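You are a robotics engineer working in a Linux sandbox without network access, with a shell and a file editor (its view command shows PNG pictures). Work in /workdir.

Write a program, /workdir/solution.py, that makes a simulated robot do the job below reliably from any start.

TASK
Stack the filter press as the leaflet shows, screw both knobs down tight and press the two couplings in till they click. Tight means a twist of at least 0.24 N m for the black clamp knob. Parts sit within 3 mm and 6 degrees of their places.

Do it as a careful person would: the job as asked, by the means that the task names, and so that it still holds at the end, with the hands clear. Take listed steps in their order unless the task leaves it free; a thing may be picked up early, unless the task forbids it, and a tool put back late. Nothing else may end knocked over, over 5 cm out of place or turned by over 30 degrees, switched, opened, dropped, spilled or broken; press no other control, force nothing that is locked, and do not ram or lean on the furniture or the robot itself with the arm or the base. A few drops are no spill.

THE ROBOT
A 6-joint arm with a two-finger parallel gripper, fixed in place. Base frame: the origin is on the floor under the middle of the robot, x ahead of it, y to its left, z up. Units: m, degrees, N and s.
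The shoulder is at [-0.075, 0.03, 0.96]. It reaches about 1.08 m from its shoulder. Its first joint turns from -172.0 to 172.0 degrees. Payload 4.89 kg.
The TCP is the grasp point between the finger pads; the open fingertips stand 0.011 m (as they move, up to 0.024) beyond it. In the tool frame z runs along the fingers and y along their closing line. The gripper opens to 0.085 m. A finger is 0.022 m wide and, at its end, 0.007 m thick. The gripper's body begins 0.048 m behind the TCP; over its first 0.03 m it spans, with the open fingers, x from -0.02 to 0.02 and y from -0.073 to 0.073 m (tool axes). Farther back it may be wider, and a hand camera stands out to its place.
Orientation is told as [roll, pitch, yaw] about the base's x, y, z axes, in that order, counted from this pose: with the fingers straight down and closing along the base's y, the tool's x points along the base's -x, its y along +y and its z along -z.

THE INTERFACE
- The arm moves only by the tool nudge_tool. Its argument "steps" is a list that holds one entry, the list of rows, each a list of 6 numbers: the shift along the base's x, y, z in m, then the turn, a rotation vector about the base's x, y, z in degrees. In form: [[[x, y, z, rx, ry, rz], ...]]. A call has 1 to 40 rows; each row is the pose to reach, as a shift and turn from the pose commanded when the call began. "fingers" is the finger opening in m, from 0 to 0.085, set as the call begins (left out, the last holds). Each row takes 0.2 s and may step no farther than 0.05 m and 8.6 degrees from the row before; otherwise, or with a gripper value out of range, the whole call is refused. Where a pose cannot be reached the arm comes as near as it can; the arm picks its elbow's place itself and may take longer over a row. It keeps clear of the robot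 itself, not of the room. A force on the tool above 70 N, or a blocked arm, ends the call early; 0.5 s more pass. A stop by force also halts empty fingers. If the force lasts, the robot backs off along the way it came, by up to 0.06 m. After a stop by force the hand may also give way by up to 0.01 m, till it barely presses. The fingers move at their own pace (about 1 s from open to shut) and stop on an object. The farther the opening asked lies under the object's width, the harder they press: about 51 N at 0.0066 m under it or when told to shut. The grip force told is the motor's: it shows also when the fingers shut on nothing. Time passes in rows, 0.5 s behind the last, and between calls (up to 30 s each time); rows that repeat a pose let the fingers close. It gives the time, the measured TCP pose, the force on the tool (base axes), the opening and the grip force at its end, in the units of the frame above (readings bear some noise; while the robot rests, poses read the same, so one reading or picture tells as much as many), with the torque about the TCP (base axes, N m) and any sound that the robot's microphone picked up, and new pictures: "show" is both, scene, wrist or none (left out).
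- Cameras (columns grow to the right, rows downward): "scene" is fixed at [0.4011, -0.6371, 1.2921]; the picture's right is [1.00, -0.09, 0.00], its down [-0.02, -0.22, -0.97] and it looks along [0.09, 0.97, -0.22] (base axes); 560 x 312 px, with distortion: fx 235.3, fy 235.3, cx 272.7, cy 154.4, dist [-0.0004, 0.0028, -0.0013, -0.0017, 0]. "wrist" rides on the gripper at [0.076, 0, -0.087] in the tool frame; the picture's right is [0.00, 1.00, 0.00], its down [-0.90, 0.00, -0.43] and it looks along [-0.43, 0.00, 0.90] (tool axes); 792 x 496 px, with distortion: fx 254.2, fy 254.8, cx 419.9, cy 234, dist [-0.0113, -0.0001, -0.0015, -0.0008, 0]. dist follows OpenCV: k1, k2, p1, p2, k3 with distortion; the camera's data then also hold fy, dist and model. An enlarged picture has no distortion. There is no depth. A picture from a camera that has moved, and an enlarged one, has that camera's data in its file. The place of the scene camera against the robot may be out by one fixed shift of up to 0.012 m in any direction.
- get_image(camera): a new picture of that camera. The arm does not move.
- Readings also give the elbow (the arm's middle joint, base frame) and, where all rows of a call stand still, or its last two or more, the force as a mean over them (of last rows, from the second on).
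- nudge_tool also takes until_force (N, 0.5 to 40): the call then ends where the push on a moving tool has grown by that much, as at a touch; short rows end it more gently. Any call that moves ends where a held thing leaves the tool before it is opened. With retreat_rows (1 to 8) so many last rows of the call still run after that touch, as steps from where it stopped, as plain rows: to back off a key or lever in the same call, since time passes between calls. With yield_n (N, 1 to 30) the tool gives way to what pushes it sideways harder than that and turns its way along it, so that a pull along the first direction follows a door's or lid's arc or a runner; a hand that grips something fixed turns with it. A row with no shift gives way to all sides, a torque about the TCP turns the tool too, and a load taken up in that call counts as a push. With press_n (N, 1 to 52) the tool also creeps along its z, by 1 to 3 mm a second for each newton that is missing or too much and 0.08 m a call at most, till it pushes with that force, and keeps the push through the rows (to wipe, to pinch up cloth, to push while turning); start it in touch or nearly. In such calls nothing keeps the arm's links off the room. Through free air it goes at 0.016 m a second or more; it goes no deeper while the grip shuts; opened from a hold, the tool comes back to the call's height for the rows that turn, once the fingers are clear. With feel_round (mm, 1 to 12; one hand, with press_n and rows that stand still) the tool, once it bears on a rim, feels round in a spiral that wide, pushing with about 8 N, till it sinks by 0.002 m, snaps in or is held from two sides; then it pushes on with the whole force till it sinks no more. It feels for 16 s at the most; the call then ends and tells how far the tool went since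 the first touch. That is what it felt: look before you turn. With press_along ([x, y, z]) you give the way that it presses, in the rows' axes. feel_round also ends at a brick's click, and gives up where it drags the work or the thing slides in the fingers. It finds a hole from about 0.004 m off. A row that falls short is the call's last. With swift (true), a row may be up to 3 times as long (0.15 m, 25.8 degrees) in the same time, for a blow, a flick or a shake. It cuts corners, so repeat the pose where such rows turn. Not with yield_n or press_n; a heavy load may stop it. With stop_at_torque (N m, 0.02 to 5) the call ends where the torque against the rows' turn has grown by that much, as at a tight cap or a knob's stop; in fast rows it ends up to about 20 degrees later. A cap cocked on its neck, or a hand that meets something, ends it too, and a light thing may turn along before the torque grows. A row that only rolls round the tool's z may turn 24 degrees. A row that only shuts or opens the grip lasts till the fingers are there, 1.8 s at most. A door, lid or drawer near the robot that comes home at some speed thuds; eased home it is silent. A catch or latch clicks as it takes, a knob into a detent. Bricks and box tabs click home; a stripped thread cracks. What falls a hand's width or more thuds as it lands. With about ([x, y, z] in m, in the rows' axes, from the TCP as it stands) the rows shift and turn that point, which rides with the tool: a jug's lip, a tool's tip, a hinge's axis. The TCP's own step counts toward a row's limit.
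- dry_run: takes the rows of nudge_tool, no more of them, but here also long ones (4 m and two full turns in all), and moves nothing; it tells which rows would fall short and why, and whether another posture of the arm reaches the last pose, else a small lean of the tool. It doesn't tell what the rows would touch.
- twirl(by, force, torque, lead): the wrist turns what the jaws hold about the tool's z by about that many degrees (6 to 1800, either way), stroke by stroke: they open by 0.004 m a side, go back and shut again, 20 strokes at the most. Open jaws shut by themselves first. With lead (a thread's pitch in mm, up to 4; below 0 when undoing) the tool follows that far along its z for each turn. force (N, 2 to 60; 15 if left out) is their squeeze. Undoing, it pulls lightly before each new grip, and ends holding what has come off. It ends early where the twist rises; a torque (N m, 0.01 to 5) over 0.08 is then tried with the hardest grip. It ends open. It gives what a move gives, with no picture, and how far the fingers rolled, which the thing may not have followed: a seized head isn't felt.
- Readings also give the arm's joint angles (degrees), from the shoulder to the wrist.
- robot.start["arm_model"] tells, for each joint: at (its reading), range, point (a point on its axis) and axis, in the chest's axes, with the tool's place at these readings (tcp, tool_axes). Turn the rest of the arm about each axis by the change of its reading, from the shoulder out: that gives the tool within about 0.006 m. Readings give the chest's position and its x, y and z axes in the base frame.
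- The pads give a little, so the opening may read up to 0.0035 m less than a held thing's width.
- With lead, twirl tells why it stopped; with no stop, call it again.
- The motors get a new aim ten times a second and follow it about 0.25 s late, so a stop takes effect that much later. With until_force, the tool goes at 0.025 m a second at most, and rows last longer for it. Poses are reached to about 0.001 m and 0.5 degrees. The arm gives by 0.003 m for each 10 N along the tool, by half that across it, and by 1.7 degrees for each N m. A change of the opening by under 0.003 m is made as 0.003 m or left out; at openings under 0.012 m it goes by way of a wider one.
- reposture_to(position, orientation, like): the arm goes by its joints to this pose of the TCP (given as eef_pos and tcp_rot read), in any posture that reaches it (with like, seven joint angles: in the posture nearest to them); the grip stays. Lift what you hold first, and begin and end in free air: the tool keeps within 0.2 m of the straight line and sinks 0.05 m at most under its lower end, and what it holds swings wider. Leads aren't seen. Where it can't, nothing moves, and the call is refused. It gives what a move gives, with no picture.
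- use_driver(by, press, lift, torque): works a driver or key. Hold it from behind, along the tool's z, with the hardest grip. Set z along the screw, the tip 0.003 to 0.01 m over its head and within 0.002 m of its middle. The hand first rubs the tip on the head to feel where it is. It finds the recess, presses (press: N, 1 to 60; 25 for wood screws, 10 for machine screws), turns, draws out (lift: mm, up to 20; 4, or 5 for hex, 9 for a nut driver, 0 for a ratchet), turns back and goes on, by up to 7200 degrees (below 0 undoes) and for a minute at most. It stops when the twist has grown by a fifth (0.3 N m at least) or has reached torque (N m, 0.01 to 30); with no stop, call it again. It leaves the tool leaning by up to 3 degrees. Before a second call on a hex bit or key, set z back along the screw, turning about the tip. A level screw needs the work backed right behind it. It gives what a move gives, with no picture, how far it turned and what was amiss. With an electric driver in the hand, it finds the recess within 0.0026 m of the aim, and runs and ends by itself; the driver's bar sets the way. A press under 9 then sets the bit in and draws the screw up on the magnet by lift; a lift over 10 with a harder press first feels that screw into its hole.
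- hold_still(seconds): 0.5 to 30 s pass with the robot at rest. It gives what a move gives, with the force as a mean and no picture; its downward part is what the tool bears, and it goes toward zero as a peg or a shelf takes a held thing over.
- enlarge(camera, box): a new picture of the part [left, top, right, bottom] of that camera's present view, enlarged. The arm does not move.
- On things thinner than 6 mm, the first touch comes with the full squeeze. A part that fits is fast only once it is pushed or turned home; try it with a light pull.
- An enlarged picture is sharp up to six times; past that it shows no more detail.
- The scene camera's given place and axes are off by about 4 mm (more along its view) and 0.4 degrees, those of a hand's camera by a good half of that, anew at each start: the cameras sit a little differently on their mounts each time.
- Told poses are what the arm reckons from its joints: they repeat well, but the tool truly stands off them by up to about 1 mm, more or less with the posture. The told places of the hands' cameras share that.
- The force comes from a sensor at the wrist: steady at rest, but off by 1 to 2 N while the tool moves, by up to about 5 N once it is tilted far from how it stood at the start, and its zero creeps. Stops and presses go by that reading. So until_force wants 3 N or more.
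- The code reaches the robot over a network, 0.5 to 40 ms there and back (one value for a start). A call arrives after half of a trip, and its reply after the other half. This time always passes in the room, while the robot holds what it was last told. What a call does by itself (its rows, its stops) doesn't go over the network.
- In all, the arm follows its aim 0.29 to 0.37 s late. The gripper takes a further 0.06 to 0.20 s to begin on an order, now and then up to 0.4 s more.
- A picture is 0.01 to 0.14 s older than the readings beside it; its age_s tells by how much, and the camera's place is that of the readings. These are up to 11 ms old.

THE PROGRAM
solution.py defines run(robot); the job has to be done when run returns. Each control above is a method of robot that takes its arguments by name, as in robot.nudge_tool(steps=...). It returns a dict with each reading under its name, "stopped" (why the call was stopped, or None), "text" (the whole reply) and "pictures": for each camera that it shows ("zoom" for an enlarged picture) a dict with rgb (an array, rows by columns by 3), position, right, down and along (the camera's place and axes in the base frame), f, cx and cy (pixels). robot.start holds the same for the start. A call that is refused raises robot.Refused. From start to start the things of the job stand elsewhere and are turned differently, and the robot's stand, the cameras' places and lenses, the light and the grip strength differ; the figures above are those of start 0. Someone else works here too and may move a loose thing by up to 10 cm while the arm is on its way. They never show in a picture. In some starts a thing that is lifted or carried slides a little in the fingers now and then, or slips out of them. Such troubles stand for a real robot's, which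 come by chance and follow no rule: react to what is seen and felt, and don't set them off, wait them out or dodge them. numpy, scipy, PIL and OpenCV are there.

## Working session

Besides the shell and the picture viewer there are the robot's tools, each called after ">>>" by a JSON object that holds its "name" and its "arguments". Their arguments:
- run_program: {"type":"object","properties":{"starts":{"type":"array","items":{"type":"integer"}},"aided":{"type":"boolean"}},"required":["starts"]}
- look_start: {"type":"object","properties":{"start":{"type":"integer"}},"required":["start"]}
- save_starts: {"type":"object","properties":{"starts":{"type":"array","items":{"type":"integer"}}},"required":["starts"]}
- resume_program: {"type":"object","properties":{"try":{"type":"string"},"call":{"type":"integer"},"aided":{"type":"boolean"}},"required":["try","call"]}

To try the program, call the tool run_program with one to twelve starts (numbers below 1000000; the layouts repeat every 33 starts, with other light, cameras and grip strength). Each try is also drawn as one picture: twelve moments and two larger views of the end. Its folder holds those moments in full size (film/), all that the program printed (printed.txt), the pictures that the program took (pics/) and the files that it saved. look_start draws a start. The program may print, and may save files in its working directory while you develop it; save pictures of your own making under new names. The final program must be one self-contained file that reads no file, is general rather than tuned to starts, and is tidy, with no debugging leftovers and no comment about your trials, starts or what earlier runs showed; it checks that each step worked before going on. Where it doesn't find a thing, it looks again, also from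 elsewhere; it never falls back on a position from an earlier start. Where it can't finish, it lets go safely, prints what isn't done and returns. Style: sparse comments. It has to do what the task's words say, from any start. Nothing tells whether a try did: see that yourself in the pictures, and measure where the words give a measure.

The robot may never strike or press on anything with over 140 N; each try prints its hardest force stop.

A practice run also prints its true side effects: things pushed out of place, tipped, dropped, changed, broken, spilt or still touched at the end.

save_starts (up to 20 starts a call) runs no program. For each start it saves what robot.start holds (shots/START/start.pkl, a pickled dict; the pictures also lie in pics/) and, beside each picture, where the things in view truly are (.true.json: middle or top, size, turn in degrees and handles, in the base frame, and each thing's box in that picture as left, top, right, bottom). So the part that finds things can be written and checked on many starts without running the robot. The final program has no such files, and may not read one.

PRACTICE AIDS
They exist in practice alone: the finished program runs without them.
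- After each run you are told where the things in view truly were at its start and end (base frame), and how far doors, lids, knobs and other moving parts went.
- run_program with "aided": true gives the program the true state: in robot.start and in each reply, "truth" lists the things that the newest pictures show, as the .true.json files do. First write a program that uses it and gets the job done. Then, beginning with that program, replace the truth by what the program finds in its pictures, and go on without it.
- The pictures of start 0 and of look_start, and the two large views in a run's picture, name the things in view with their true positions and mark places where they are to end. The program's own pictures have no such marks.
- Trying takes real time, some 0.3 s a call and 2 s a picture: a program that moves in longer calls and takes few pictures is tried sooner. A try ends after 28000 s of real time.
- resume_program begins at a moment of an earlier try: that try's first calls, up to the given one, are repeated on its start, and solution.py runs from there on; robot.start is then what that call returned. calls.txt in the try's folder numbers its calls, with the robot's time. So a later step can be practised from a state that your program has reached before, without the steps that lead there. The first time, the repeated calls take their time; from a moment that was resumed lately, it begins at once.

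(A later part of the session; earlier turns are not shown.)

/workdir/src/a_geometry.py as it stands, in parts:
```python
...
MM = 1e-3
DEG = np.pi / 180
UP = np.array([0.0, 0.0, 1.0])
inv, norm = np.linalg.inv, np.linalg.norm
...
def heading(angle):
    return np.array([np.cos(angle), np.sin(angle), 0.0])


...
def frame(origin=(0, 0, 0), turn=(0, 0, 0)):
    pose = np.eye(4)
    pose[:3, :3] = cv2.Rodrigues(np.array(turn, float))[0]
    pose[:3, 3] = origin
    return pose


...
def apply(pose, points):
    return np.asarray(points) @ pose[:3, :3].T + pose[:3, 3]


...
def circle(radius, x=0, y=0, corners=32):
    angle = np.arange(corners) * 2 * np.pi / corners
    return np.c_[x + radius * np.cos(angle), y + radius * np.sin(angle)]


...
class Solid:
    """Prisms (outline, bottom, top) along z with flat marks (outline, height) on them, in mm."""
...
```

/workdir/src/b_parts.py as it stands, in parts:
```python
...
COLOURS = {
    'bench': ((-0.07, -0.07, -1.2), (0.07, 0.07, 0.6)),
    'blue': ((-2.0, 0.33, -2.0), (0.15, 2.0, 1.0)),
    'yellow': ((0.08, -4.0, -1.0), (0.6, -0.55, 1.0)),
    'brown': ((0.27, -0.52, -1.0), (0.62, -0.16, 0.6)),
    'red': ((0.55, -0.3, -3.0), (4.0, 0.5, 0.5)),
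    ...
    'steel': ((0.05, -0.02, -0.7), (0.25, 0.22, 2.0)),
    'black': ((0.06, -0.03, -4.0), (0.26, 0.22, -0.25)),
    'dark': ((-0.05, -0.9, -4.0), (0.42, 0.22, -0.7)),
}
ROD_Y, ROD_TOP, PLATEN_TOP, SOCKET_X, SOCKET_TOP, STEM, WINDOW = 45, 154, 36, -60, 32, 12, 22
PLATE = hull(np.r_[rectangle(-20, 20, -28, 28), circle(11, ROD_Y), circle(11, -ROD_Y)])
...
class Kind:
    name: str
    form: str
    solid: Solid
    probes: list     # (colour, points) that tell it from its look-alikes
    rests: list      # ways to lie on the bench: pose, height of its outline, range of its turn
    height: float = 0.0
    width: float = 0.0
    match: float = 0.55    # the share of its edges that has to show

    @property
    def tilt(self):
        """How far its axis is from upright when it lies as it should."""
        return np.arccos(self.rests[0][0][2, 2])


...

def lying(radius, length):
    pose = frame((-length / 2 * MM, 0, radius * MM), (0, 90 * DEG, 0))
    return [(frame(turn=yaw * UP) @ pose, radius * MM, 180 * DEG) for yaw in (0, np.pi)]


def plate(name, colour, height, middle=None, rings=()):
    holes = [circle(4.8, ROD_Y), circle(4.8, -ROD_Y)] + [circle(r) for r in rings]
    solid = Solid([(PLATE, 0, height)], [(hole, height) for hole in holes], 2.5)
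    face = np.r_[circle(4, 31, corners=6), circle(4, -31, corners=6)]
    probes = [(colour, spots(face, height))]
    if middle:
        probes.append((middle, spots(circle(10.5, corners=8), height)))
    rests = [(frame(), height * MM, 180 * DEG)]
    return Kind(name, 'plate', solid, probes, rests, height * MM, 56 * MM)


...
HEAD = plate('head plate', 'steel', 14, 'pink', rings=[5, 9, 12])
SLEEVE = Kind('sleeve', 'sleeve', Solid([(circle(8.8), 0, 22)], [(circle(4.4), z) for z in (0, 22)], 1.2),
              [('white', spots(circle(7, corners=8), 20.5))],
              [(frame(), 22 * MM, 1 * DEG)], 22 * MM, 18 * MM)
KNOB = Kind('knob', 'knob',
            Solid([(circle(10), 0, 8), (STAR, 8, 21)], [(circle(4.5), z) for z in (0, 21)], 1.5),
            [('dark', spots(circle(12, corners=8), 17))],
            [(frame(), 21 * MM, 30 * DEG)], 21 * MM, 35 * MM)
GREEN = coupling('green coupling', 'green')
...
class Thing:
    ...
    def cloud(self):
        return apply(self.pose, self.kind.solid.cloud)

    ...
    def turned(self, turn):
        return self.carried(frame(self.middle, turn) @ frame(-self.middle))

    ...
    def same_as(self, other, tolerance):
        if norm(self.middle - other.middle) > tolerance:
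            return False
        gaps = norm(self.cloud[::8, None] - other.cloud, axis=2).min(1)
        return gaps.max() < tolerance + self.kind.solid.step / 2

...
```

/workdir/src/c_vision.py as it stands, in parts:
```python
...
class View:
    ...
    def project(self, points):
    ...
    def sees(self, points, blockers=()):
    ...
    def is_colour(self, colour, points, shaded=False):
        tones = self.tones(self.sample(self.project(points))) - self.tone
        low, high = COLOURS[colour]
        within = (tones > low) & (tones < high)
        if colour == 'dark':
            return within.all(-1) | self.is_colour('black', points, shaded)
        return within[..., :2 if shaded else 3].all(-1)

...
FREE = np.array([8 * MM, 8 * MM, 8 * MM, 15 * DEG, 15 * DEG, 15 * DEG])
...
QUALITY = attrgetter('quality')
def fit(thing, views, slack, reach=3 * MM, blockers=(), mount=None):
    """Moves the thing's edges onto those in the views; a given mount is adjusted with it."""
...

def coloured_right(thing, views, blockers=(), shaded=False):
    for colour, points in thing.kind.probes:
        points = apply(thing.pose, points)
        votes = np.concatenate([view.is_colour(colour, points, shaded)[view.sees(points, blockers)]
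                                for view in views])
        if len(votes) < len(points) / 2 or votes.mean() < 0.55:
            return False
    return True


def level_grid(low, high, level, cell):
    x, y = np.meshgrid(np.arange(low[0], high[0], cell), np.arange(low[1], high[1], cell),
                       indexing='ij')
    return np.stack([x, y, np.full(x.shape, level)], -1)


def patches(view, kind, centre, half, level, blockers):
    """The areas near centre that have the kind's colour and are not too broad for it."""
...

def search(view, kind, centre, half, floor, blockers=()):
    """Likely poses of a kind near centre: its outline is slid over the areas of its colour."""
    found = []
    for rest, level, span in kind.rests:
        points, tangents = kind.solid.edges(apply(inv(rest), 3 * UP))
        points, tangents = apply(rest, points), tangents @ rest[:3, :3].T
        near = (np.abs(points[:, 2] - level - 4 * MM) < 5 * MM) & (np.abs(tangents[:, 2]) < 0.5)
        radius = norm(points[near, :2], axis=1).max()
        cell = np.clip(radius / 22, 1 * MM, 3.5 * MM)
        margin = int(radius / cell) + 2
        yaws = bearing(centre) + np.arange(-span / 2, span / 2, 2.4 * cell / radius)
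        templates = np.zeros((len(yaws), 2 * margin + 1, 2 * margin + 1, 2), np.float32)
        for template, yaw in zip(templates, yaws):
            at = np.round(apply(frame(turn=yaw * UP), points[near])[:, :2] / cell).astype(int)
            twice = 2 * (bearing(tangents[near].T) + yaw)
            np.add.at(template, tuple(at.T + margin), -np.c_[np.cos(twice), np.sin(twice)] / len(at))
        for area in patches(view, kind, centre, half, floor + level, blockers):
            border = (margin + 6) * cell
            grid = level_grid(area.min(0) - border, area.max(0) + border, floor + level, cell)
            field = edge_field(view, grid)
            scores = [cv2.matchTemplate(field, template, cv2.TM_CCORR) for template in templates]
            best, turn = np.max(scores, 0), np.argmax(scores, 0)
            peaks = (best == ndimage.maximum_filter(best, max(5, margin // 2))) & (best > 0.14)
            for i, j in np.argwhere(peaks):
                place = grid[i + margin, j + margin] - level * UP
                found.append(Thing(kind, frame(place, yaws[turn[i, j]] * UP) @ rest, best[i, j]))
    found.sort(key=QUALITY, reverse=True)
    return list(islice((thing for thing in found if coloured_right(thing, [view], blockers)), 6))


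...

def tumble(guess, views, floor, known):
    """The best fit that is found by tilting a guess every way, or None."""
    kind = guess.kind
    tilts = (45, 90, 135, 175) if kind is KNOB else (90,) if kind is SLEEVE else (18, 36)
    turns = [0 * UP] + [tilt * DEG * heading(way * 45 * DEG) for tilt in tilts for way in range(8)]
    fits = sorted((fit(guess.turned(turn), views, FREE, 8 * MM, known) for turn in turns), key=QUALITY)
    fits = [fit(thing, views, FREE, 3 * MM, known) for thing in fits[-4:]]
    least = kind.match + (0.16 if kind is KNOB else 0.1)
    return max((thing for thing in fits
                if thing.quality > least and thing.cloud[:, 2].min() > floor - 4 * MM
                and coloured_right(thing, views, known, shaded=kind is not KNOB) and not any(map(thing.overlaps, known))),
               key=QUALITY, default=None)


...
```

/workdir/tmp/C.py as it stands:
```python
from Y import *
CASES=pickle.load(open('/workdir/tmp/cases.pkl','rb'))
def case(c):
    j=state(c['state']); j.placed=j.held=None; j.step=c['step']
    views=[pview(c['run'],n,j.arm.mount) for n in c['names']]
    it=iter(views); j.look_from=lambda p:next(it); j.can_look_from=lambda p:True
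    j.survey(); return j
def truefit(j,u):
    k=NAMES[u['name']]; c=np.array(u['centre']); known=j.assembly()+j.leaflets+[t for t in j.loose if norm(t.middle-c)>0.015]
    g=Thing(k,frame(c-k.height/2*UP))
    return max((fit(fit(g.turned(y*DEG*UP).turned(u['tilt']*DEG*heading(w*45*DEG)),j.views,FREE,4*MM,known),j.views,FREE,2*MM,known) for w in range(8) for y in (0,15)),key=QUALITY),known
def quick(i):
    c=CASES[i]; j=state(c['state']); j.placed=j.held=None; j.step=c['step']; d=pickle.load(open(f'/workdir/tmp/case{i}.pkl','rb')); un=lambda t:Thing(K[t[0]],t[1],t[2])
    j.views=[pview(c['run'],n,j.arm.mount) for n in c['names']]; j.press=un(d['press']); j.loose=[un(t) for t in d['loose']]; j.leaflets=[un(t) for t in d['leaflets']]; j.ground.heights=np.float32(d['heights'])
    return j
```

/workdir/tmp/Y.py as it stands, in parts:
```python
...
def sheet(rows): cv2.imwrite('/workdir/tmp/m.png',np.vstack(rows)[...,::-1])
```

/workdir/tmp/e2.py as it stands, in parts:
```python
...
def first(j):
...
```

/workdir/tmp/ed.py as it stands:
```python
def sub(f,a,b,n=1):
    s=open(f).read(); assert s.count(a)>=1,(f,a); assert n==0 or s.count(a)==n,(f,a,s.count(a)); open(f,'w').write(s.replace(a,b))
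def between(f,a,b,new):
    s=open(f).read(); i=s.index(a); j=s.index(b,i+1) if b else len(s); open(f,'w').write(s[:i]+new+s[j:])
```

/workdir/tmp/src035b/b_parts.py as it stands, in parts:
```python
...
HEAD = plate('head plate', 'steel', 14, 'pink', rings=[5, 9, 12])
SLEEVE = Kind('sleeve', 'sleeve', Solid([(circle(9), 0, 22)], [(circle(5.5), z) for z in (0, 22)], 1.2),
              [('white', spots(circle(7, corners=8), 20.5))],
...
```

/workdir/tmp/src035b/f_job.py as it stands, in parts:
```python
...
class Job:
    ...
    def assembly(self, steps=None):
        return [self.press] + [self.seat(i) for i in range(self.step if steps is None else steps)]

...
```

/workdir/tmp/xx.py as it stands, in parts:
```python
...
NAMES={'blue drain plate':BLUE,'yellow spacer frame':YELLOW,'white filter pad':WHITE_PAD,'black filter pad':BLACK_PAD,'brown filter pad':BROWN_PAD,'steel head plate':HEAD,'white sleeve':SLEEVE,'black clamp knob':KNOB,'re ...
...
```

```bash
cd /workdir/tmp; export OMP_NUM_THREADS=1; cat > t34.py <<'E'
from C import *
def lumps(kind, views, centre, floor, known):
    cell, colour = 4 * MM, kind.probes[0][0]
    grids, merits = [], []
    for lift in np.arange(0.008, 0.18, 0.007):
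        grid = level_grid(centre - 0.55, centre + 0.55, floor + lift, cell)
        near = norm((grid - centre)[..., :2], axis=-1) < (0.8 if lift < 0.045 else 0.14)
        hits = np.array([view.is_colour(colour, grid[near]) for view in views])
        near[near] = twice = hits.sum(0) > 1
        seen = np.array([view.sees(grid[near], known) for view in views])
        share = np.zeros(near.shape, np.float32)
        share[near] = ((hits[:, twice] & seen).sum(0) / (seen.sum(0) + 0.7)) ** 2
        inner, outer = (cv2.GaussianBlur(share, (0, 0), k * kind.width / cell) for k in (0.25, 0.7))
        grids.append(grid); merits.append(inner - 1.5*outer)
    merits = np.array(merits)
    peaks = (merits == ndimage.maximum_filter(merits, 7)) & (merits > 0.03)
    return [Thing(kind, frame(p - kind.height / 2 * UP), q) for p, q in sorted(zip(np.array(grids)[peaks], merits[peaks]), key=lambda x: -x[1])]
for i in range(int(sys.argv[1]),len(CASES),2):
    c=CASES[i]; j=quick(i); u=c['u']; k=NAMES[u['name']]; at=np.array(u['centre']); known=j.assembly()+j.leaflets+[t for t in j.loose if norm(t.middle-at)>0.015]
    t0=time.time(); L=lumps(k,j.views,j.press.middle,j.floor,known)
    print(c['run'][1:],c['call'],k.name,u['tilt'],len(L),[(n,((t.middle-at)*1e3).round().astype(int).tolist(),round(float(t.quality),2)) for n,t in enumerate(L) if norm(t.middle-at)<0.025],'false',[round(float(t.quality),2) for t in L if norm(t.middle-at)>0.025][:3],'t%.0f'%(time.time()-t0),flush=True)
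E
time (timeout 560 python3 t34.py 0 >o1.txt 2>&1 & timeout 560 python3 t34.py 1 > o2.txt 2>&1; wait); sort o1.txt o2.txt
```

```text
34_start27 444 sleeve 90 153 [(0, [-3, -1, 14], 0.32)] false [0.26, 0.26, 0.25] t4
34_start27 492 sleeve 90 164 [(0, [-2, -1, 14], 0.32)] false [0.25, 0.24, 0.24] t4
34_start27 507 sleeve 90 167 [(0, [-3, 0, 14], 0.33)] false [0.26, 0.23, 0.21] t3
34_start32 509 sleeve 90 181 [(0, [3, 1, 0], 0.34)] false [0.26, 0.24, 0.23] t5
34_start32 556 sleeve 90 183 [(0, [-5, 1, 14], 0.3)] false [0.24, 0.23, 0.22] t4
34_start32 577 sleeve 90 147 [(0, [3, 1, 7], 0.32)] false [0.25, 0.25, 0.24] t5
35_start12 596 knob 180 80 [(1, [-7, 3, -2], 0.28)] false [0.35, 0.28, 0.22] t5
35_start12 617 knob 180 96 [(1, [-7, 3, -2], 0.27)] false [0.28, 0.26, 0.21] t4
35_start12 638 knob 180 93 [(2, [-7, -1, -2], 0.27)] false [0.32, 0.29, 0.23] t6
35_start16 717 sleeve 90 152 [(0, [5, 1, 0], 0.3)] false [0.23, 0.22, 0.21] t3
35_start16 738 sleeve 90 165 [(0, [1, 1, 7], 0.3)] false [0.25, 0.23, 0.23] t5
35_start17 443 sleeve 90 169 [(0, [-2, 2, 0], 0.32)] false [0.26, 0.25, 0.23] t5
35_start17 464 sleeve 90 160 [(0, [2, 5, 14], 0.32)] false [0.24, 0.23, 0.2] t4
35_start17 485 sleeve 90 164 [(0, [-2, 5, 14], 0.3)] false [0.23, 0.23, 0.23] t4
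35_start17 606 knob 152 94 [(7, [5, 8, 4], 0.2)] false [0.28, 0.28, 0.24] t3
35_start17 656 knob 152 87 [(2, [-3, 9, -10], 0.24)] false [0.3, 0.29, 0.24] t4
35_start17 677 knob 152 90 [(6, [1, 13, 4], 0.2)] false [0.34, 0.28, 0.25] t4
35_start18 367 sleeve 90 147 [(2, [4, -8, 1], 0.25), (3, [-4, 8, 15], 0.25)] false [0.29, 0.28, 0.24] t4
35_start18 387 sleeve 90 142 [(0, [-5, 5, 15], 0.29)] false [0.26, 0.26, 0.25] t4
35_start18 434 sleeve 90 134 [(1, [7, -7, 1], 0.26)] false [0.28, 0.24, 0.22] t4
35_start18 656 knob 42 81 [(0, [-2, 0, 9], 0.33)] false [0.32, 0.24, 0.24] t3
35_start19 684 knob 180 113 [(14, [-4, 13, 5], 0.16)] false [0.27, 0.22, 0.2] t5
35_start19 705 knob 180 109 [(0, [-4, 9, -2], 0.26)] false [0.24, 0.23, 0.21] t5
35_start19 726 knob 180 89 [(0, [0, 8, -2], 0.27)] false [0.26, 0.25, 0.24] t5
35_start2 539 knob 180 90 [(4, [-5, -11, 4], 0.21)] false [0.24, 0.24, 0.23] t4
35_start2 560 knob 180 77 [(1, [-5, -7, -3], 0.28)] false [0.34, 0.24, 0.24] t4
35_start2 581 knob 180 83 [(1, [-5, -4, -3], 0.31)] false [0.33, 0.25, 0.24] t4
35_start22 437 sleeve 90 152 [(0, [4, -1, 0], 0.32)] false [0.25, 0.23, 0.23] t3
35_start22 484 sleeve 90 169 [(0, [0, -2, 14], 0.31)] false [0.25, 0.23, 0.22] t6
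35_start22 554 sleeve 90 158 [(0, [2, 1, 0], 0.31)] false [0.24, 0.22, 0.21] t3
35_start22 575 sleeve 90 167 [(0, [2, 1, 0], 0.28)] false [0.25, 0.24, 0.24] t4
35_start22 596 sleeve 90 180 [(0, [2, -4, 0], 0.28)] false [0.25, 0.24, 0.22] t3
35_start23 574 knob 90 92 [(1, [-4, 0, -3], 0.3)] false [0.33, 0.26, 0.23] t3
35_start23 624 knob 90 93 [(2, [-4, 0, 4], 0.28)] false [0.33, 0.33, 0.24] t4
35_start23 645 knob 90 99 [(0, [-4, 0, 4], 0.35)] false [0.32, 0.26, 0.23] t4
35_start24 525 knob 164 81 [(3, [-4, 9, -7], 0.22)] false [0.29, 0.29, 0.23] t5
35_start24 546 knob 164 82 [(2, [-3, 9, -7], 0.26)] false [0.29, 0.27, 0.25] t4
35_start24 567 knob 164 84 [] false [0.3, 0.26, 0.25] t4
35_start25 576 knob 42 84 [] false [0.28, 0.28, 0.27] t5
35_start25 597 knob 42 112 [(29, [1, 10, -7], 0.12)] false [0.27, 0.24, 0.21] t6
35_start25 618 knob 42 89 [(31, [-3, 5, 0], 0.12)] false [0.3, 0.27, 0.25] t5
35_start8 521 knob 90 84 [(11, [0, -3, 10], 0.19)] false [0.26, 0.25, 0.25] t5
35_start8 542 knob 90 80 [(12, [1, -4, 10], 0.17)] false [0.28, 0.28, 0.27] t5
35_start8 563 knob 90 99 [(9, [0, -7, 10], 0.17)] false [0.26, 0.25, 0.2] t5
real	1m40.636s
user	3m13.107s
sys	0m2.674s
```

```bash
cd /workdir/tmp; export OMP_NUM_THREADS=1; python3 - <<'E'
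from ed import *
b='/workdir/src/b_parts.py'; c='/workdir/src/c_vision.py'
sub(b,"""    match: float = 0.55    # the share of its edges that has to show
""","""    match: float = 0.55    # the share of its edges that has to show
    falls: tuple = ()      # further rests, which it takes only after a drop
""")
between(b,"def lying(","def plate(","""def lying(radius, length, ends=2):
    pose = frame((-length / 2 * MM, 0, radius * MM), (0, 90 * DEG, 0))
    return [(frame(turn=end * np.pi * UP) @ pose, radius * MM, 180 * DEG) for end in range(ends)]


""")
sub(b,"[(frame(), 22 * MM, 1 * DEG)], 22 * MM, 18 * MM)","[(frame(), 22 * MM, 1 * DEG)], 22 * MM, 18 * MM, falls=lying(8.5, 22, 1))")
sub(b,"[(frame(), 21 * MM, 30 * DEG)], 21 * MM, 35 * MM)","""[(frame(), 21 * MM, 30 * DEG)], 21 * MM, 35 * MM,
            falls=[(frame(21 * MM * UP, (np.pi, 0, 0)), 13 * MM, 30 * DEG), *lying(17.5, 21)])""")
sub(c,"def search(view, kind, centre, half, floor, blockers=()):","def search(view, kind, centre, half, floor, blockers=(), fallen=False):")
sub(c,"    for rest, level, span in kind.rests:","    for rest, level, span in [*kind.rests, *kind.falls * fallen]:")
E
cat > t34.py <<'E'
from C import *
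for i in range(int(sys.argv[1]),len(CASES),int(sys.argv[2])):
    c=CASES[i]; j=quick(i); u=c['u']; k=NAMES[u['name']]; at=np.array(u['centre']); known=j.assembly()+j.leaflets+[t for t in j.loose if norm(t.middle-at)>0.015]
    t0=time.time(); guesses=[]
    for view, lift in product(j.views, np.arange(0, 0.17, 0.012)):
        guesses += search(view, k, j.press.middle, 0.55 if lift < 0.02 else 0.14, j.floor + lift, known, True)
    guesses = [guess for guess in guesses if not any(guess.same_as(other, 12 * MM) for other in known)]
    middles = np.reshape([guess.middle for guess in guesses], (-1, 3))
    near = np.exp(-(norm(middles[:, None] - middles, axis=2) / (8 * MM)) ** 2)
    support = near @ [guess.quality for guess in guesses]; L=[]
    for _ in range(min(20, len(guesses))):
        best = support.argmax(); L.append((guesses[best],support[best])); support *= 1 - near[best] ** 0.2
    print(c['run'][1:],c['call'],k.name,u['tilt'],len(guesses),[(n,((t.middle-at)*1e3).round().astype(int).tolist(),round(t.tilt/DEG),round(float(s),1)) for n,(t,s) in enumerate(L) if norm(t.middle-at)<0.02],'false',[round(float(s),1) for t,s in L if norm(t.middle-at)>0.025][:3],'t%.0f'%(time.time()-t0),flush=True)
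E
time (timeout 500 python3 t34.py 0 4 >o1.txt 2>&1 & timeout 500 python3 t34.py 2 4 > o2.txt 2>&1; wait); sort o1.txt o2.txt
```

```text
34_start27 444 sleeve 90 481 [(0, [0, 0, 1], 90, 3.9), (11, [-2, -3, 13], 90, 1.1)] false [2.1, 2.0, 1.8] t17
34_start27 507 sleeve 90 473 [(0, [1, -1, 13], 90, 3.2), (12, [2, 3, 1], 90, 1.2)] false [1.9, 1.9, 1.5] t15
34_start32 556 sleeve 90 535 [(0, [2, 0, 0], 90, 3.6), (16, [-6, 3, 12], 90, 1.2)] false [2.4, 2.3, 2.1] t18
35_start12 596 knob 180 487 [(0, [-3, 1, 7], 90, 5.4)] false [2.4, 2.0, 1.6] t52
35_start12 638 knob 180 536 [(0, [-4, -2, 7], 90, 3.4)] false [2.3, 2.0, 2.0] t54
35_start16 738 sleeve 90 540 [(0, [3, 0, 0], 90, 3.4)] false [2.7, 2.6, 2.4] t20
35_start17 464 sleeve 90 535 [(0, [-1, 6, 12], 90, 4.4), (2, [-2, -3, 0], 90, 2.0)] false [2.1, 2.0, 1.8] t14
35_start17 606 knob 152 462 [(0, [1, 2, -1], 90, 3.0)] false [1.9, 1.9, 1.6] t43
35_start17 677 knob 152 515 [(0, [-1, 1, -1], 90, 3.4)] false [2.7, 2.6, 2.0] t51
35_start18 387 sleeve 90 532 [(3, [3, -6, 1], 90, 2.3)] false [2.8, 2.4, 2.3] t15
35_start18 656 knob 42 461 [(0, [-2, 9, 16], 90, 1.8)] false [1.7, 1.6, 1.6] t39
35_start19 705 knob 180 495 [(0, [1, 4, 7], 90, 4.4)] false [2.0, 1.9, 1.7] t45
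35_start2 539 knob 180 526 [(0, [-1, -3, 7], 90, 2.7)] false [2.2, 2.0, 2.0] t39
35_start2 581 knob 180 463 [(0, [-1, -3, 7], 90, 4.8)] false [2.3, 1.9, 1.6] t42
35_start22 484 sleeve 90 539 [(0, [-2, -2, 3], 0, 4.8)] false [3.1, 2.6, 2.1] t18
35_start22 575 sleeve 90 537 [(1, [-1, -1, 12], 90, 2.8)] false [5.0, 2.4, 2.3] t19
35_start23 574 knob 90 514 [(8, [-4, 0, -1], 90, 1.3)] false [3.4, 3.3, 2.1] t53
35_start23 645 knob 90 462 [(0, [-13, 2, -1], 90, 2.6)] false [2.3, 2.1, 1.6] t51
35_start24 546 knob 164 466 [(0, [-1, 1, 2], 90, 3.1), (13, [-11, 7, 14], 90, 1.1)] false [2.6, 2.1, 2.0] t52
35_start25 576 knob 42 483 [] false [2.2, 2.1, 1.7] t57
35_start25 618 knob 42 526 [] false [2.4, 2.1, 2.1] t52
35_start8 542 knob 90 480 [] false [2.0, 2.0, 1.8] t54
real	6m53.899s
user	13m31.363s
sys	0m0.422s
```

```bash
cd /workdir/tmp; export OMP_NUM_THREADS=1; cat > t35.py <<'E'
from C import *
ims=[]
for run,call,vs in (('035_start8',542,(1,4)),('035_start25',576,(2,4))):
    i=next(i for i,c in enumerate(CASES) if c['run']==run and c['call']==call)
    c=CASES[i]; j=quick(i); u=c['u']; k=NAMES[u['name']]; at=np.array(u['centre']); known=j.assembly()+j.leaflets+[t for t in j.loose if norm(t.middle-at)>0.015]
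    for n in vs:
        v=j.views[n]; im=v.image.clip(0,255).astype(np.uint8).copy()
        for a in patches(v,k,j.press.middle,0.55,j.floor+0.018,known):
            for p in v.project(a): cv2.circle(im,tuple(np.round(p).astype(int).tolist()),0,(255,0,255),-1)
        for g in search(v,k,j.press.middle,0.55,j.floor,known,True):
            p=tuple(np.round(v.project(g.middle)).astype(int).tolist()); cv2.circle(im,p,14,(255,255,0),1); cv2.putText(im,'%.2f'%g.quality,p,0,0.4,(255,255,0))
        cv2.circle(im,tuple(np.round(v.project(at)).astype(int).tolist()),22,(0,255,255),1); ims.append(im)
sheet([np.hstack(ims[:2]),np.hstack(ims[2:])])
E
python3 t35.py
```

```text
(no output)
```

View /workdir/tmp/m.png

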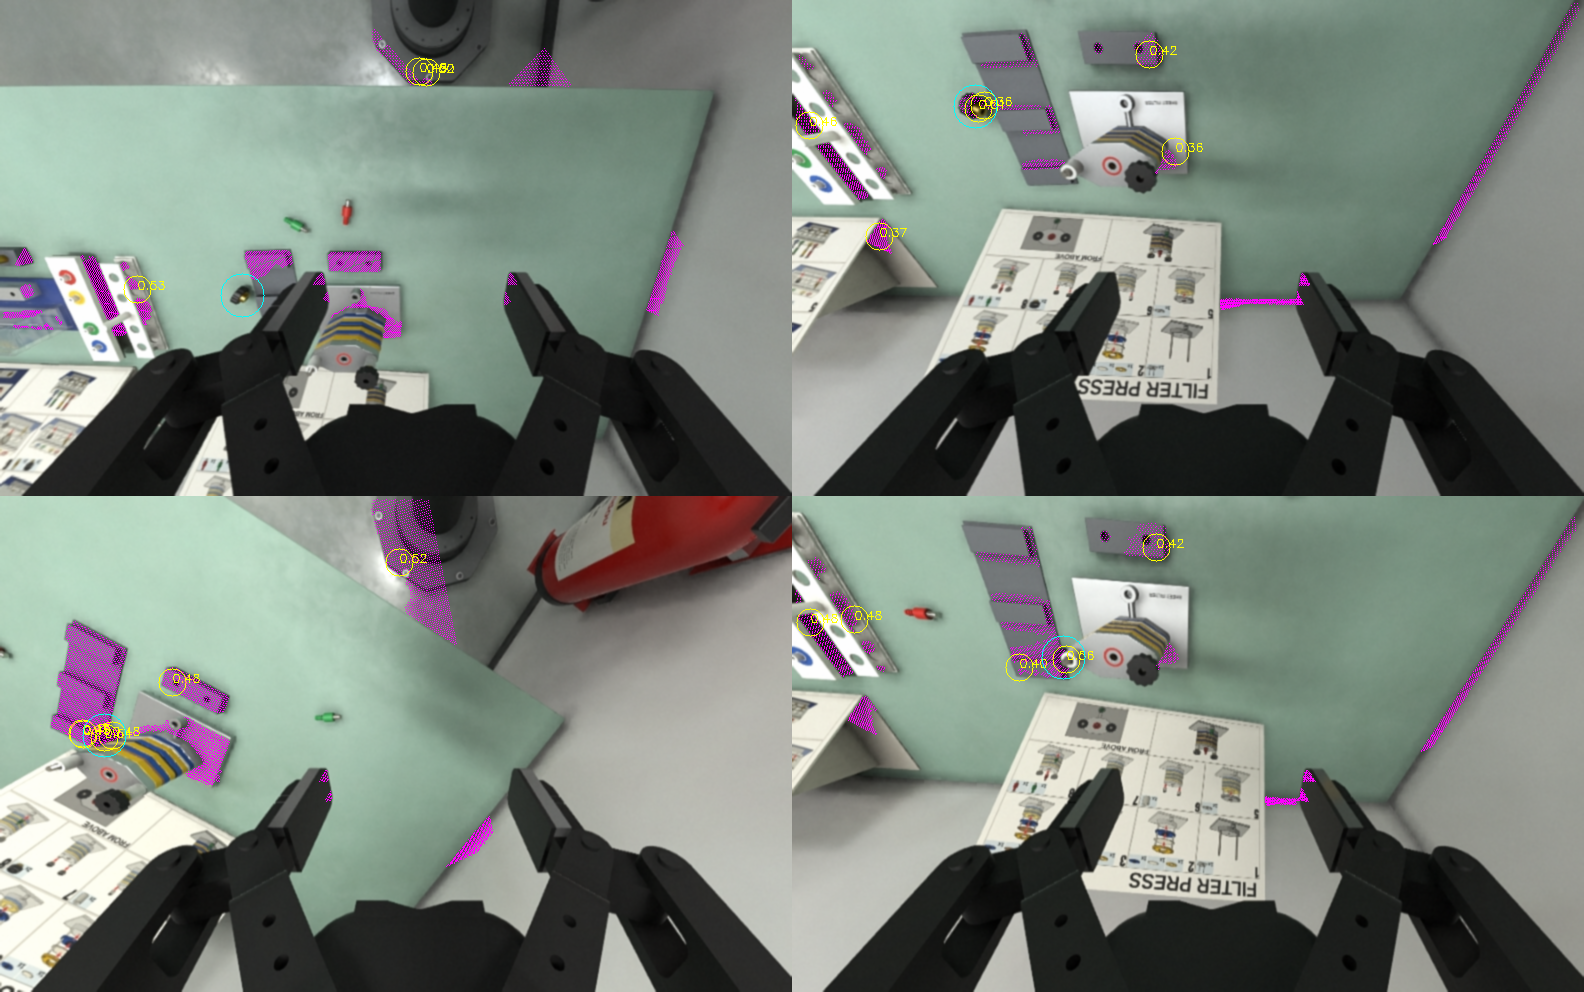

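```bash
cd /workdir/tmp; export OMP_NUM_THREADS=1; cat > t36.py <<'E'
from C import *
COLOURS['soot']=((-0.05, -0.3, -4.0), (0.42, 0.22, -0.9))
COLOURS['brass']=((0.12, -1.2, -1.1), (0.45, -0.2, 0.6))
def lumps(kind, views, centre, floor, known,cols):
    cell = 4 * MM
    grids, merits = [], []
    for lift in np.arange(0.01, 0.18, 0.007):
        grid = level_grid(centre - 0.55, centre + 0.55, floor + lift, cell)
        near = norm((grid - centre)[..., :2], axis=-1) < (0.8 if lift < 0.045 else 0.14)
        hits = np.array([np.any([view.is_colour(colour, grid[near]) for colour in cols],0) for view in views])
        near[near] = twice = hits.sum(0) > 1
        seen = np.array([view.sees(grid[near], known) for view in views])
        share = np.zeros(near.shape, np.float32)
        share[near] = ((hits[:, twice] & seen).sum(0) / (seen.sum(0) + 0.7)) ** 2
        inner, outer = (cv2.GaussianBlur(share, (0, 0), k * kind.width / cell) for k in (0.25, 0.7))
        grids.append(grid); merits.append(inner - 1.2*outer)
    merits = np.array(merits)
    peaks = (merits == ndimage.maximum_filter(merits, 7)) & (merits > 0.03)
    return [Thing(kind, frame(p - kind.height / 2 * UP), q) for p, q in sorted(zip(np.array(grids)[peaks], merits[peaks]), key=lambda x: -x[1])]
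if __name__=='__main__':
  for i in range(int(sys.argv[1]),len(CASES),2):
    c=CASES[i]; u=c['u']; k=NAMES[u['name']]
    if k is not KNOB: continue
    j=quick(i); at=np.array(u['centre']); known=j.assembly()+j.leaflets+[t for t in j.loose if norm(t.middle-at)>0.015]
    t0=time.time(); L=lumps(k,j.views,j.press.middle,j.floor,known,['soot','brass'])
    print(c['run'][1:],c['call'],k.name,u['tilt'],len(L),[(n,((t.middle-at)*1e3).round().astype(int).tolist(),round(float(t.quality),2)) for n,t in enumerate(L) if norm(t.middle-at)<0.025],'false',[(round(float(t.quality),2),(apply(inv(j.press.pose),t.middle)*1e3).round().astype(int).tolist()) for t in L if norm(t.middle-at)>0.025][:2],'t%.0f'%(time.time()-t0),flush=True)
E
time (timeout 560 python3 t36.py 0 >o1.txt 2>&1 & timeout 560 python3 t36.py 1 > o2.txt 2>&1; wait); sort o1.txt o2.txt
```

```text
35_start12 596 knob 180 29 [(0, [-3, -1, 0], 0.29)] false [(0.28, [-6, 42, 171]), (0.25, [-128, -650, 17])] t3
35_start12 617 knob 180 43 [(1, [-7, 3, 0], 0.29)] false [(0.3, [-130, -648, 17]), (0.24, [-6, 48, 171])] t3
35_start12 638 knob 180 35 [(0, [-3, -1, 7], 0.31)] false [(0.26, [-55, -543, 31]), (0.24, [-128, -650, 17])] t2
35_start17 606 knob 152 30 [(1, [1, 4, 6], 0.3)] false [(0.31, [156, -271, 24]), (0.25, [-104, -515, 17])] t2
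35_start17 656 knob 152 24 [(0, [-3, 5, 6], 0.33)] false [(0.26, [-55, -537, 38]), (0.24, [-123, -656, 10])] t2
35_start17 677 knob 152 28 [(0, [-3, 5, 6], 0.29)] false [(0.23, [-127, -651, 17]), (0.23, [71, -515, 17])] t2
35_start18 656 knob 42 33 [(0, [-2, 0, 4], 0.38)] false [(0.23, [-50, -550, 31]), (0.22, [46, -514, 17])] t2
35_start19 684 knob 180 31 [(0, [0, 1, 7], 0.3)] false [(0.29, [-10, 42, 171]), (0.26, [-505, 224, 10])] t3
35_start19 705 knob 180 36 [(2, [0, 5, 0], 0.23)] false [(0.26, [-505, 257, 10]), (0.25, [-6, 50, 171])] t3
35_start19 726 knob 180 40 [(7, [0, 8, 0], 0.19)] false [(0.3, [-10, 46, 171]), (0.26, [-32, -514, 17])] t3
35_start2 539 knob 180 28 [(0, [-5, -7, -1], 0.24)] false [(0.21, [-51, -550, 31]), (0.18, [-103, -518, 10])] t2
35_start2 560 knob 180 31 [(1, [-5, -7, 6], 0.26)] false [(0.27, [-51, -550, 31]), (0.24, [-99, -514, 17])] t2
35_start2 581 knob 180 39 [(1, [-5, -4, -1], 0.26)] false [(0.28, [69, -510, 17]), (0.23, [341, -548, 38])] t2
35_start23 574 knob 90 42 [(0, [0, 0, -1], 0.37)] false [(0.37, [130, -388, 24]), (0.24, [-48, -543, 31])] t2
35_start23 624 knob 90 35 [(0, [0, 0, -1], 0.31)] false [(0.27, [-127, -653, 17]), (0.22, [69, -521, 10])] t2
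35_start23 645 knob 90 36 [(0, [0, 0, -1], 0.4)] false [(0.35, [-8, 45, 171]), (0.24, [-100, -520, 10])] t2
35_start24 525 knob 164 33 [(11, [-4, 9, 2], 0.11)] false [(0.24, [-54, -543, 31]), (0.21, [-433, 187, 24])] t2
35_start24 546 knob 164 34 [(1, [-3, 5, 2], 0.23)] false [(0.27, [-433, 209, 38]), (0.22, [-37, -520, 10])] t2
35_start24 567 knob 164 38 [(3, [1, 9, -5], 0.26)] false [(0.27, [-8, 45, 171]), (0.27, [71, -520, 10])] t2
35_start25 576 knob 42 35 [(0, [-3, -3, 9], 0.37)] false [(0.29, [-493, 285, 38]), (0.28, [-126, -651, 17])] t3
35_start25 597 knob 42 40 [(0, [1, 2, 2], 0.36)] false [(0.26, [-458, 196, 10]), (0.22, [-128, -650, 17])] t3
35_start25 618 knob 42 38 [(0, [1, 1, 2], 0.4)] false [(0.26, [-481, 240, 31]), (0.26, [-126, -651, 17])] t3
35_start8 521 knob 90 36 [(2, [0, 1, -9], 0.22)] false [(0.26, [-470, 240, 31]), (0.24, [-105, -520, 10])] t3
35_start8 542 knob 90 42 [(6, [-7, 0, 5], 0.2)] false [(0.27, [-32, -520, 10]), (0.27, [42, -520, 10])] t3
35_start8 563 knob 90 43 [(0, [0, 1, -9], 0.25)] false [(0.23, [-458, 202, 24]), (0.22, [-55, -543, 31])] t3
real	0m37.798s
user	1m5.484s
sys	0m1.708s
```

```bash
cd /workdir/tmp; export OMP_NUM_THREADS=1; cp src035b/b_parts.py src035b/c_vision.py ../src/; python3 - <<'E'
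from ed import *
b='/workdir/src/b_parts.py'; c='/workdir/src/c_vision.py'; f='/workdir/src/f_job.py'
sub(b,"[(circle(5.5), z) for z in (0, 22)], 1.2)","[(circle(4.4), z) for z in (0, 22)], 1.2)")
sub(b,"Solid([(circle(9), 0, 22)]","Solid([(circle(8.8), 0, 22)]")
sub(b,"""    'black': ((0.06, -0.03, -4.0), (0.26, 0.22, -0.25)),
""","""    'black': ((0.06, -0.03, -4.0), (0.26, 0.22, -0.25)),
    'jet': ((-0.05, -0.3, -4.0), (0.42, 0.22, -0.9)),
    'brass': ((0.12, -1.2, -1.1), (0.45, -0.2, 0.6)),
""")
sub(c,"""def coloured_right(thing, views, blockers=(), shaded=False):
""","""def coloured_right(thing, views, blockers=(), shaded=False):
    if thing.kind is KNOB and thing.askew > 20 * DEG:
        return True    # its brass boss may cover the black
""")
between(c,"def tumble(",None,'''def tumble(guess, views, floor, known, margin):
    """The best fit that is found by tilting a guess every way, or None."""
    kind = guess.kind
    if kind in (SLEEVE, KNOB):
        guess = Thing(kind, frame(guess.middle - kind.height / 2 * UP))
    tilts = (45, 90, 135, 175) if kind is KNOB else (90,) if kind is SLEEVE else (18, 36)
    turns = [0 * UP] + [tilt * DEG * heading(way * 45 * DEG) for tilt in tilts for way in range(8)]
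    fits = sorted((fit(guess.turned(turn), views, FREE, 8 * MM, known) for turn in turns), key=QUALITY)
    fits = [fit(thing, views, FREE, 3 * MM, known) for thing in fits[-4:]]
    return max((thing for thing in fits
                if thing.quality > kind.match + margin and thing.cloud[:, 2].min() > floor - 4 * MM
                and coloured_right(thing, views, known, shaded=True) and not any(map(thing.overlaps, known))),
               key=QUALITY, default=None)


def lumps(kind, views, centre, floor, known):
    """Places where all views agree on a spot of a sleeve's or knob's colours and size, best first."""
    colours, cell = ('jet', 'brass') if kind is KNOB else ('white',), 4 * MM
    grids, merits = [], []
    for lift in np.arange(0.01, 0.18, 0.007):
        grid = level_grid(centre - 0.55, centre + 0.55, floor + lift, cell)
        near = norm((grid - centre)[..., :2], axis=-1) < (0.8 if lift < 0.045 else 0.14)
        hits = np.any([[view.is_colour(colour, grid[near]) for view in views] for colour in colours], 0)
        near[near] = twice = hits.sum(0) > 1
        seen = np.array([view.sees(grid[near], known) for view in views])
        share = np.zeros(near.shape, np.float32)
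        share[near] = ((hits[:, twice] & seen).sum(0) / (seen.sum(0) + 0.7)) ** 2
        inner, outer = (cv2.GaussianBlur(share, (0, 0), k * kind.width / cell) for k in (0.25, 0.7))
        grids.append(grid)
        merits.append((inner - 1.2 * outer) * (1 - 2 * lift - norm(grid - centre, axis=-1) / 2))
    merits = np.array(merits)
    peaks = merits == np.maximum(ndimage.maximum_filter(merits, 7), 0.03)
    places = np.array(grids)[peaks][np.argsort(-merits[peaks])]
    return [Thing(kind, frame(place - kind.height / 2 * UP)) for place in places]


def outlines(kind, views, centre, floor, known):
    """Poses at any height on which the views' outline searches agree, best first."""
    guesses = [guess for view, lift in product(views, np.arange(0, 0.17, 0.012))
               for guess in search(view, kind, centre, 0.55 if lift < 0.03 else 0.14, floor + lift, known)]
    middles = np.reshape([guess.middle for guess in guesses], (-1, 3))
    near = np.exp(-(norm(middles[:, None] - middles, axis=2) / (8 * MM)) ** 2)
    support = near @ [guess.quality for guess in guesses]
    for _ in guesses:
        best = support.argmax()
        support *= 1 - near[best] ** 0.2
        yield guesses[best]


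def rummage(kind, views, centre, floor, known):
    """Rough matches for a part that lies tilted, overturned or on top of something, best first."""
    guesses = (lumps if kind in (SLEEVE, KNOB) else outlines)(kind, views, centre, floor, known)
    guesses = (guess for guess in guesses if not any(guess.same_as(other, 12 * MM) for other in known))
    found = []
    for guess in islice(guesses, 10):
        found += filter(None, [tumble(guess, views, floor, known, 0.02)])
        if found and found[-1].quality > 0.85:
            break
    return sorted(found, key=QUALITY, reverse=True)

''')
E
cat > t37.py <<'E'
from C import *
for i in range(int(sys.argv[1]),len(CASES),2):
    c=CASES[i]; u=c['u']; k=NAMES[u['name']]
    j=quick(i); at=np.array(u['centre']); known=j.assembly()+j.leaflets+[t for t in j.loose if norm(t.middle-at)>0.015]
    t0=time.time(); L=rummage(k,j.views,j.press.middle,j.floor,known)
    print(c['run'][1:],c['call'],k.name,u['tilt'],len(L),[(n,round(norm(t.middle-at)*1e3),round(t.tilt/DEG),round(float(t.quality),2)) for n,t in enumerate(L) if norm(t.middle-at)<0.025],'false',[round(float(t.quality),2) for t in L if norm(t.middle-at)>0.025][:3],'t%.0f'%(time.time()-t0),flush=True)
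E
time (timeout 570 python3 t37.py 0 >o1.txt 2>&1 & timeout 570 python3 t37.py 1 > o2.txt 2>&1; wait); sort o1.txt o2.txt
```

```text
34_start27 444 sleeve 90 2 [(0, 2, 88, 0.7)] false [0.6] t11
34_start27 492 sleeve 90 1 [(0, 3, 77, 0.72)] false [] t12
34_start27 507 sleeve 90 1 [(0, 1, 90, 0.68)] false [] t10
34_start32 509 sleeve 90 1 [(0, 2, 86, 0.73)] false [] t13
34_start32 556 sleeve 90 1 [(0, 2, 87, 0.79)] false [] t13
34_start32 577 sleeve 90 1 [(0, 2, 94, 0.75)] false [] t14
35_start12 596 knob 180 1 [(0, 1, 179, 0.82)] false [] t36
35_start12 617 knob 180 4 [(0, 1, 178, 0.8)] false [0.73, 0.64, 0.62] t32
35_start12 638 knob 180 3 [(0, 1, 179, 0.82)] false [0.58, 0.57] t32
35_start16 717 sleeve 90 2 [(0, 4, 72, 0.69)] false [0.6] t11
35_start16 738 sleeve 90 1 [(0, 4, 106, 0.69)] false [] t13
35_start17 443 sleeve 90 1 [(0, 2, 89, 0.66)] false [] t13
35_start17 464 sleeve 90 1 [(0, 2, 89, 0.68)] false [] t12
35_start17 485 sleeve 90 1 [(0, 3, 85, 0.71)] false [] t12
35_start17 606 knob 152 4 [(0, 1, 154, 0.77)] false [0.75, 0.62, 0.6] t27
35_start17 656 knob 152 1 [(0, 1, 154, 0.76)] false [] t33
35_start17 677 knob 152 1 [(0, 1, 154, 0.71)] false [] t28
35_start18 367 sleeve 90 1 [(0, 5, 68, 0.72)] false [] t12
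35_start18 387 sleeve 90 1 [(0, 4, 93, 0.71)] false [] t12
35_start18 434 sleeve 90 1 [(0, 4, 94, 0.68)] false [] t13
35_start18 656 knob 42 1 [(0, 4, 42, 0.86)] false [] t5
35_start19 684 knob 180 1 [(0, 1, 179, 0.79)] false [] t26
35_start19 705 knob 180 3 [(1, 1, 179, 0.76)] false [0.78, 0.67] t24
35_start19 726 knob 180 0 [] false [] t26
35_start2 539 knob 180 0 [] false [] t27
35_start2 560 knob 180 3 [(0, 1, 178, 0.77)] false [0.76, 0.71] t28
35_start2 581 knob 180 1 [] false [0.59] t28
35_start22 437 sleeve 90 1 [(0, 1, 86, 0.68)] false [] t11
35_start22 484 sleeve 90 1 [(0, 0, 90, 0.71)] false [] t13
35_start22 554 sleeve 90 1 [(0, 2, 98, 0.68)] false [] t11
35_start22 575 sleeve 90 1 [(0, 1, 87, 0.69)] false [] t12
35_start22 596 sleeve 90 1 [(0, 1, 90, 0.71)] false [] t11
35_start23 574 knob 90 1 [(0, 2, 89, 0.79)] false [] t27
35_start23 624 knob 90 2 [(1, 2, 91, 0.8)] false [0.82] t29
35_start23 645 knob 90 2 [(1, 1, 90, 0.8)] false [0.86] t26
35_start24 525 knob 164 0 [] false [] t30
35_start24 546 knob 164 1 [(0, 2, 165, 0.78)] false [] t28
35_start24 567 knob 164 0 [] false [] t26
35_start25 576 knob 42 4 [(0, 1, 40, 0.76)] false [0.63, 0.6, 0.57] t30
35_start25 597 knob 42 1 [(0, 1, 42, 0.75)] false [] t27
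35_start25 618 knob 42 2 [(1, 1, 41, 0.74)] false [0.76] t27
35_start8 521 knob 90 1 [] false [0.75] t27
35_start8 542 knob 90 3 [(0, 2, 90, 0.85)] false [0.59, 0.57] t28
35_start8 563 knob 90 0 [] false [] t28
real	7m53.849s
user	15m1.192s
sys	0m2.629s
```

```bash
cd /workdir/tmp; export OMP_NUM_THREADS=1; cat > t38.py <<'E'
from C import *
T=[('035_start23',645),('035_start19',705),('035_start2',560),('035_start2',539),('035_start8',563),('035_start24',567),('035_start19',726),('035_start8',521)][int(sys.argv[1])::2]
for run,call in T:
    i=next(i for i,c in enumerate(CASES) if c['run']==run and c['call']==call)
    c=CASES[i]; u=c['u']; k=NAMES[u['name']]
    j=quick(i); at=np.array(u['centre']); known=j.assembly()+j.leaflets+[t for t in j.loose if norm(t.middle-at)>0.015]
    G=lumps(k,j.views,j.press.middle,j.floor,known)[:12]; print(run,call,'true',(apply(inv(j.press.pose),at)*1e3).round())
    for n,g in enumerate(G):
        if norm(g.middle-at)<0.025 or norm(g.middle-j.press.middle)<0.25:
            t=tumble(g,j.views,j.floor,known,-0.2)
            print('   ',n,(apply(inv(j.press.pose),g.middle)*1e3).round(),t and ((apply(inv(j.press.pose),t.middle)*1e3).round(),round(t.tilt/DEG),round(float(t.quality),2)),flush=True)
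E
time (timeout 570 python3 t38.py 0 >o1.txt 2>&1 & timeout 570 python3 t38.py 1 > o2.txt 2>&1; wait); cat o1.txt o2.txt
```

```text
035_start23 645 true [  51. -235.   18.]
    0 [  50. -235.   10.] (array([  50., -234.,   19.]), 90, 0.8)
    1 [ -8.  45. 171.] None
    11 [-48. -11. 136.] (array([-46., -12., 132.]), 48, 0.38)
035_start2 560 true [ 40. 421.  11.]
    0 [ 35. 414.  17.] (array([ 39., 421.,  12.]), 178, 0.77)
    6 [ -6.  46. 171.] None
035_start8 563 true [ -55. -227.   19.]
    0 [ -54. -226.   10.] (array([ -55., -227.,   12.]), 43, 0.48)
    7 [  39. -139.   10.] None
    9 [-34. -14.  87.] None
    10 [ -6.  42. 171.] None
035_start19 726 true [-220. -301.   10.]
    1 [-10.  46. 171.] None
    4 [-219. -293.   10.] None
035_start19 705 true [-220. -302.   10.]
    1 [-219. -297.   10.] (array([-219., -302.,   11.]), 179, 0.76)
    2 [ -6.  50. 171.] None
035_start2 539 true [ 40. 421.  11.]
    0 [ 35. 414.  10.] None
    6 [-46.  22. 108.] (array([-46.,  22., 109.]), 125, 0.42)
    7 [-38.  22. 178.] (array([-36.,  25., 179.]), 52, 0.42)
    9 [-122.  -30.   17.] (array([-124.,  -35.,    9.]), 15, 0.36)
    10 [ -6.  34. 171.] None
035_start24 567 true [-140. -436.   15.]
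    0 [-133. -430.   10.] None
    4 [ -8.  45. 171.] None
035_start8 521 true [ -54. -227.   19.]
    0 [ -54. -226.   10.] None
    10 [-31.   6. 108.] None
    11 [-124.  -25.   17.] None
real	0m46.462s
user	1m28.731s
sys	0m1.536s
```

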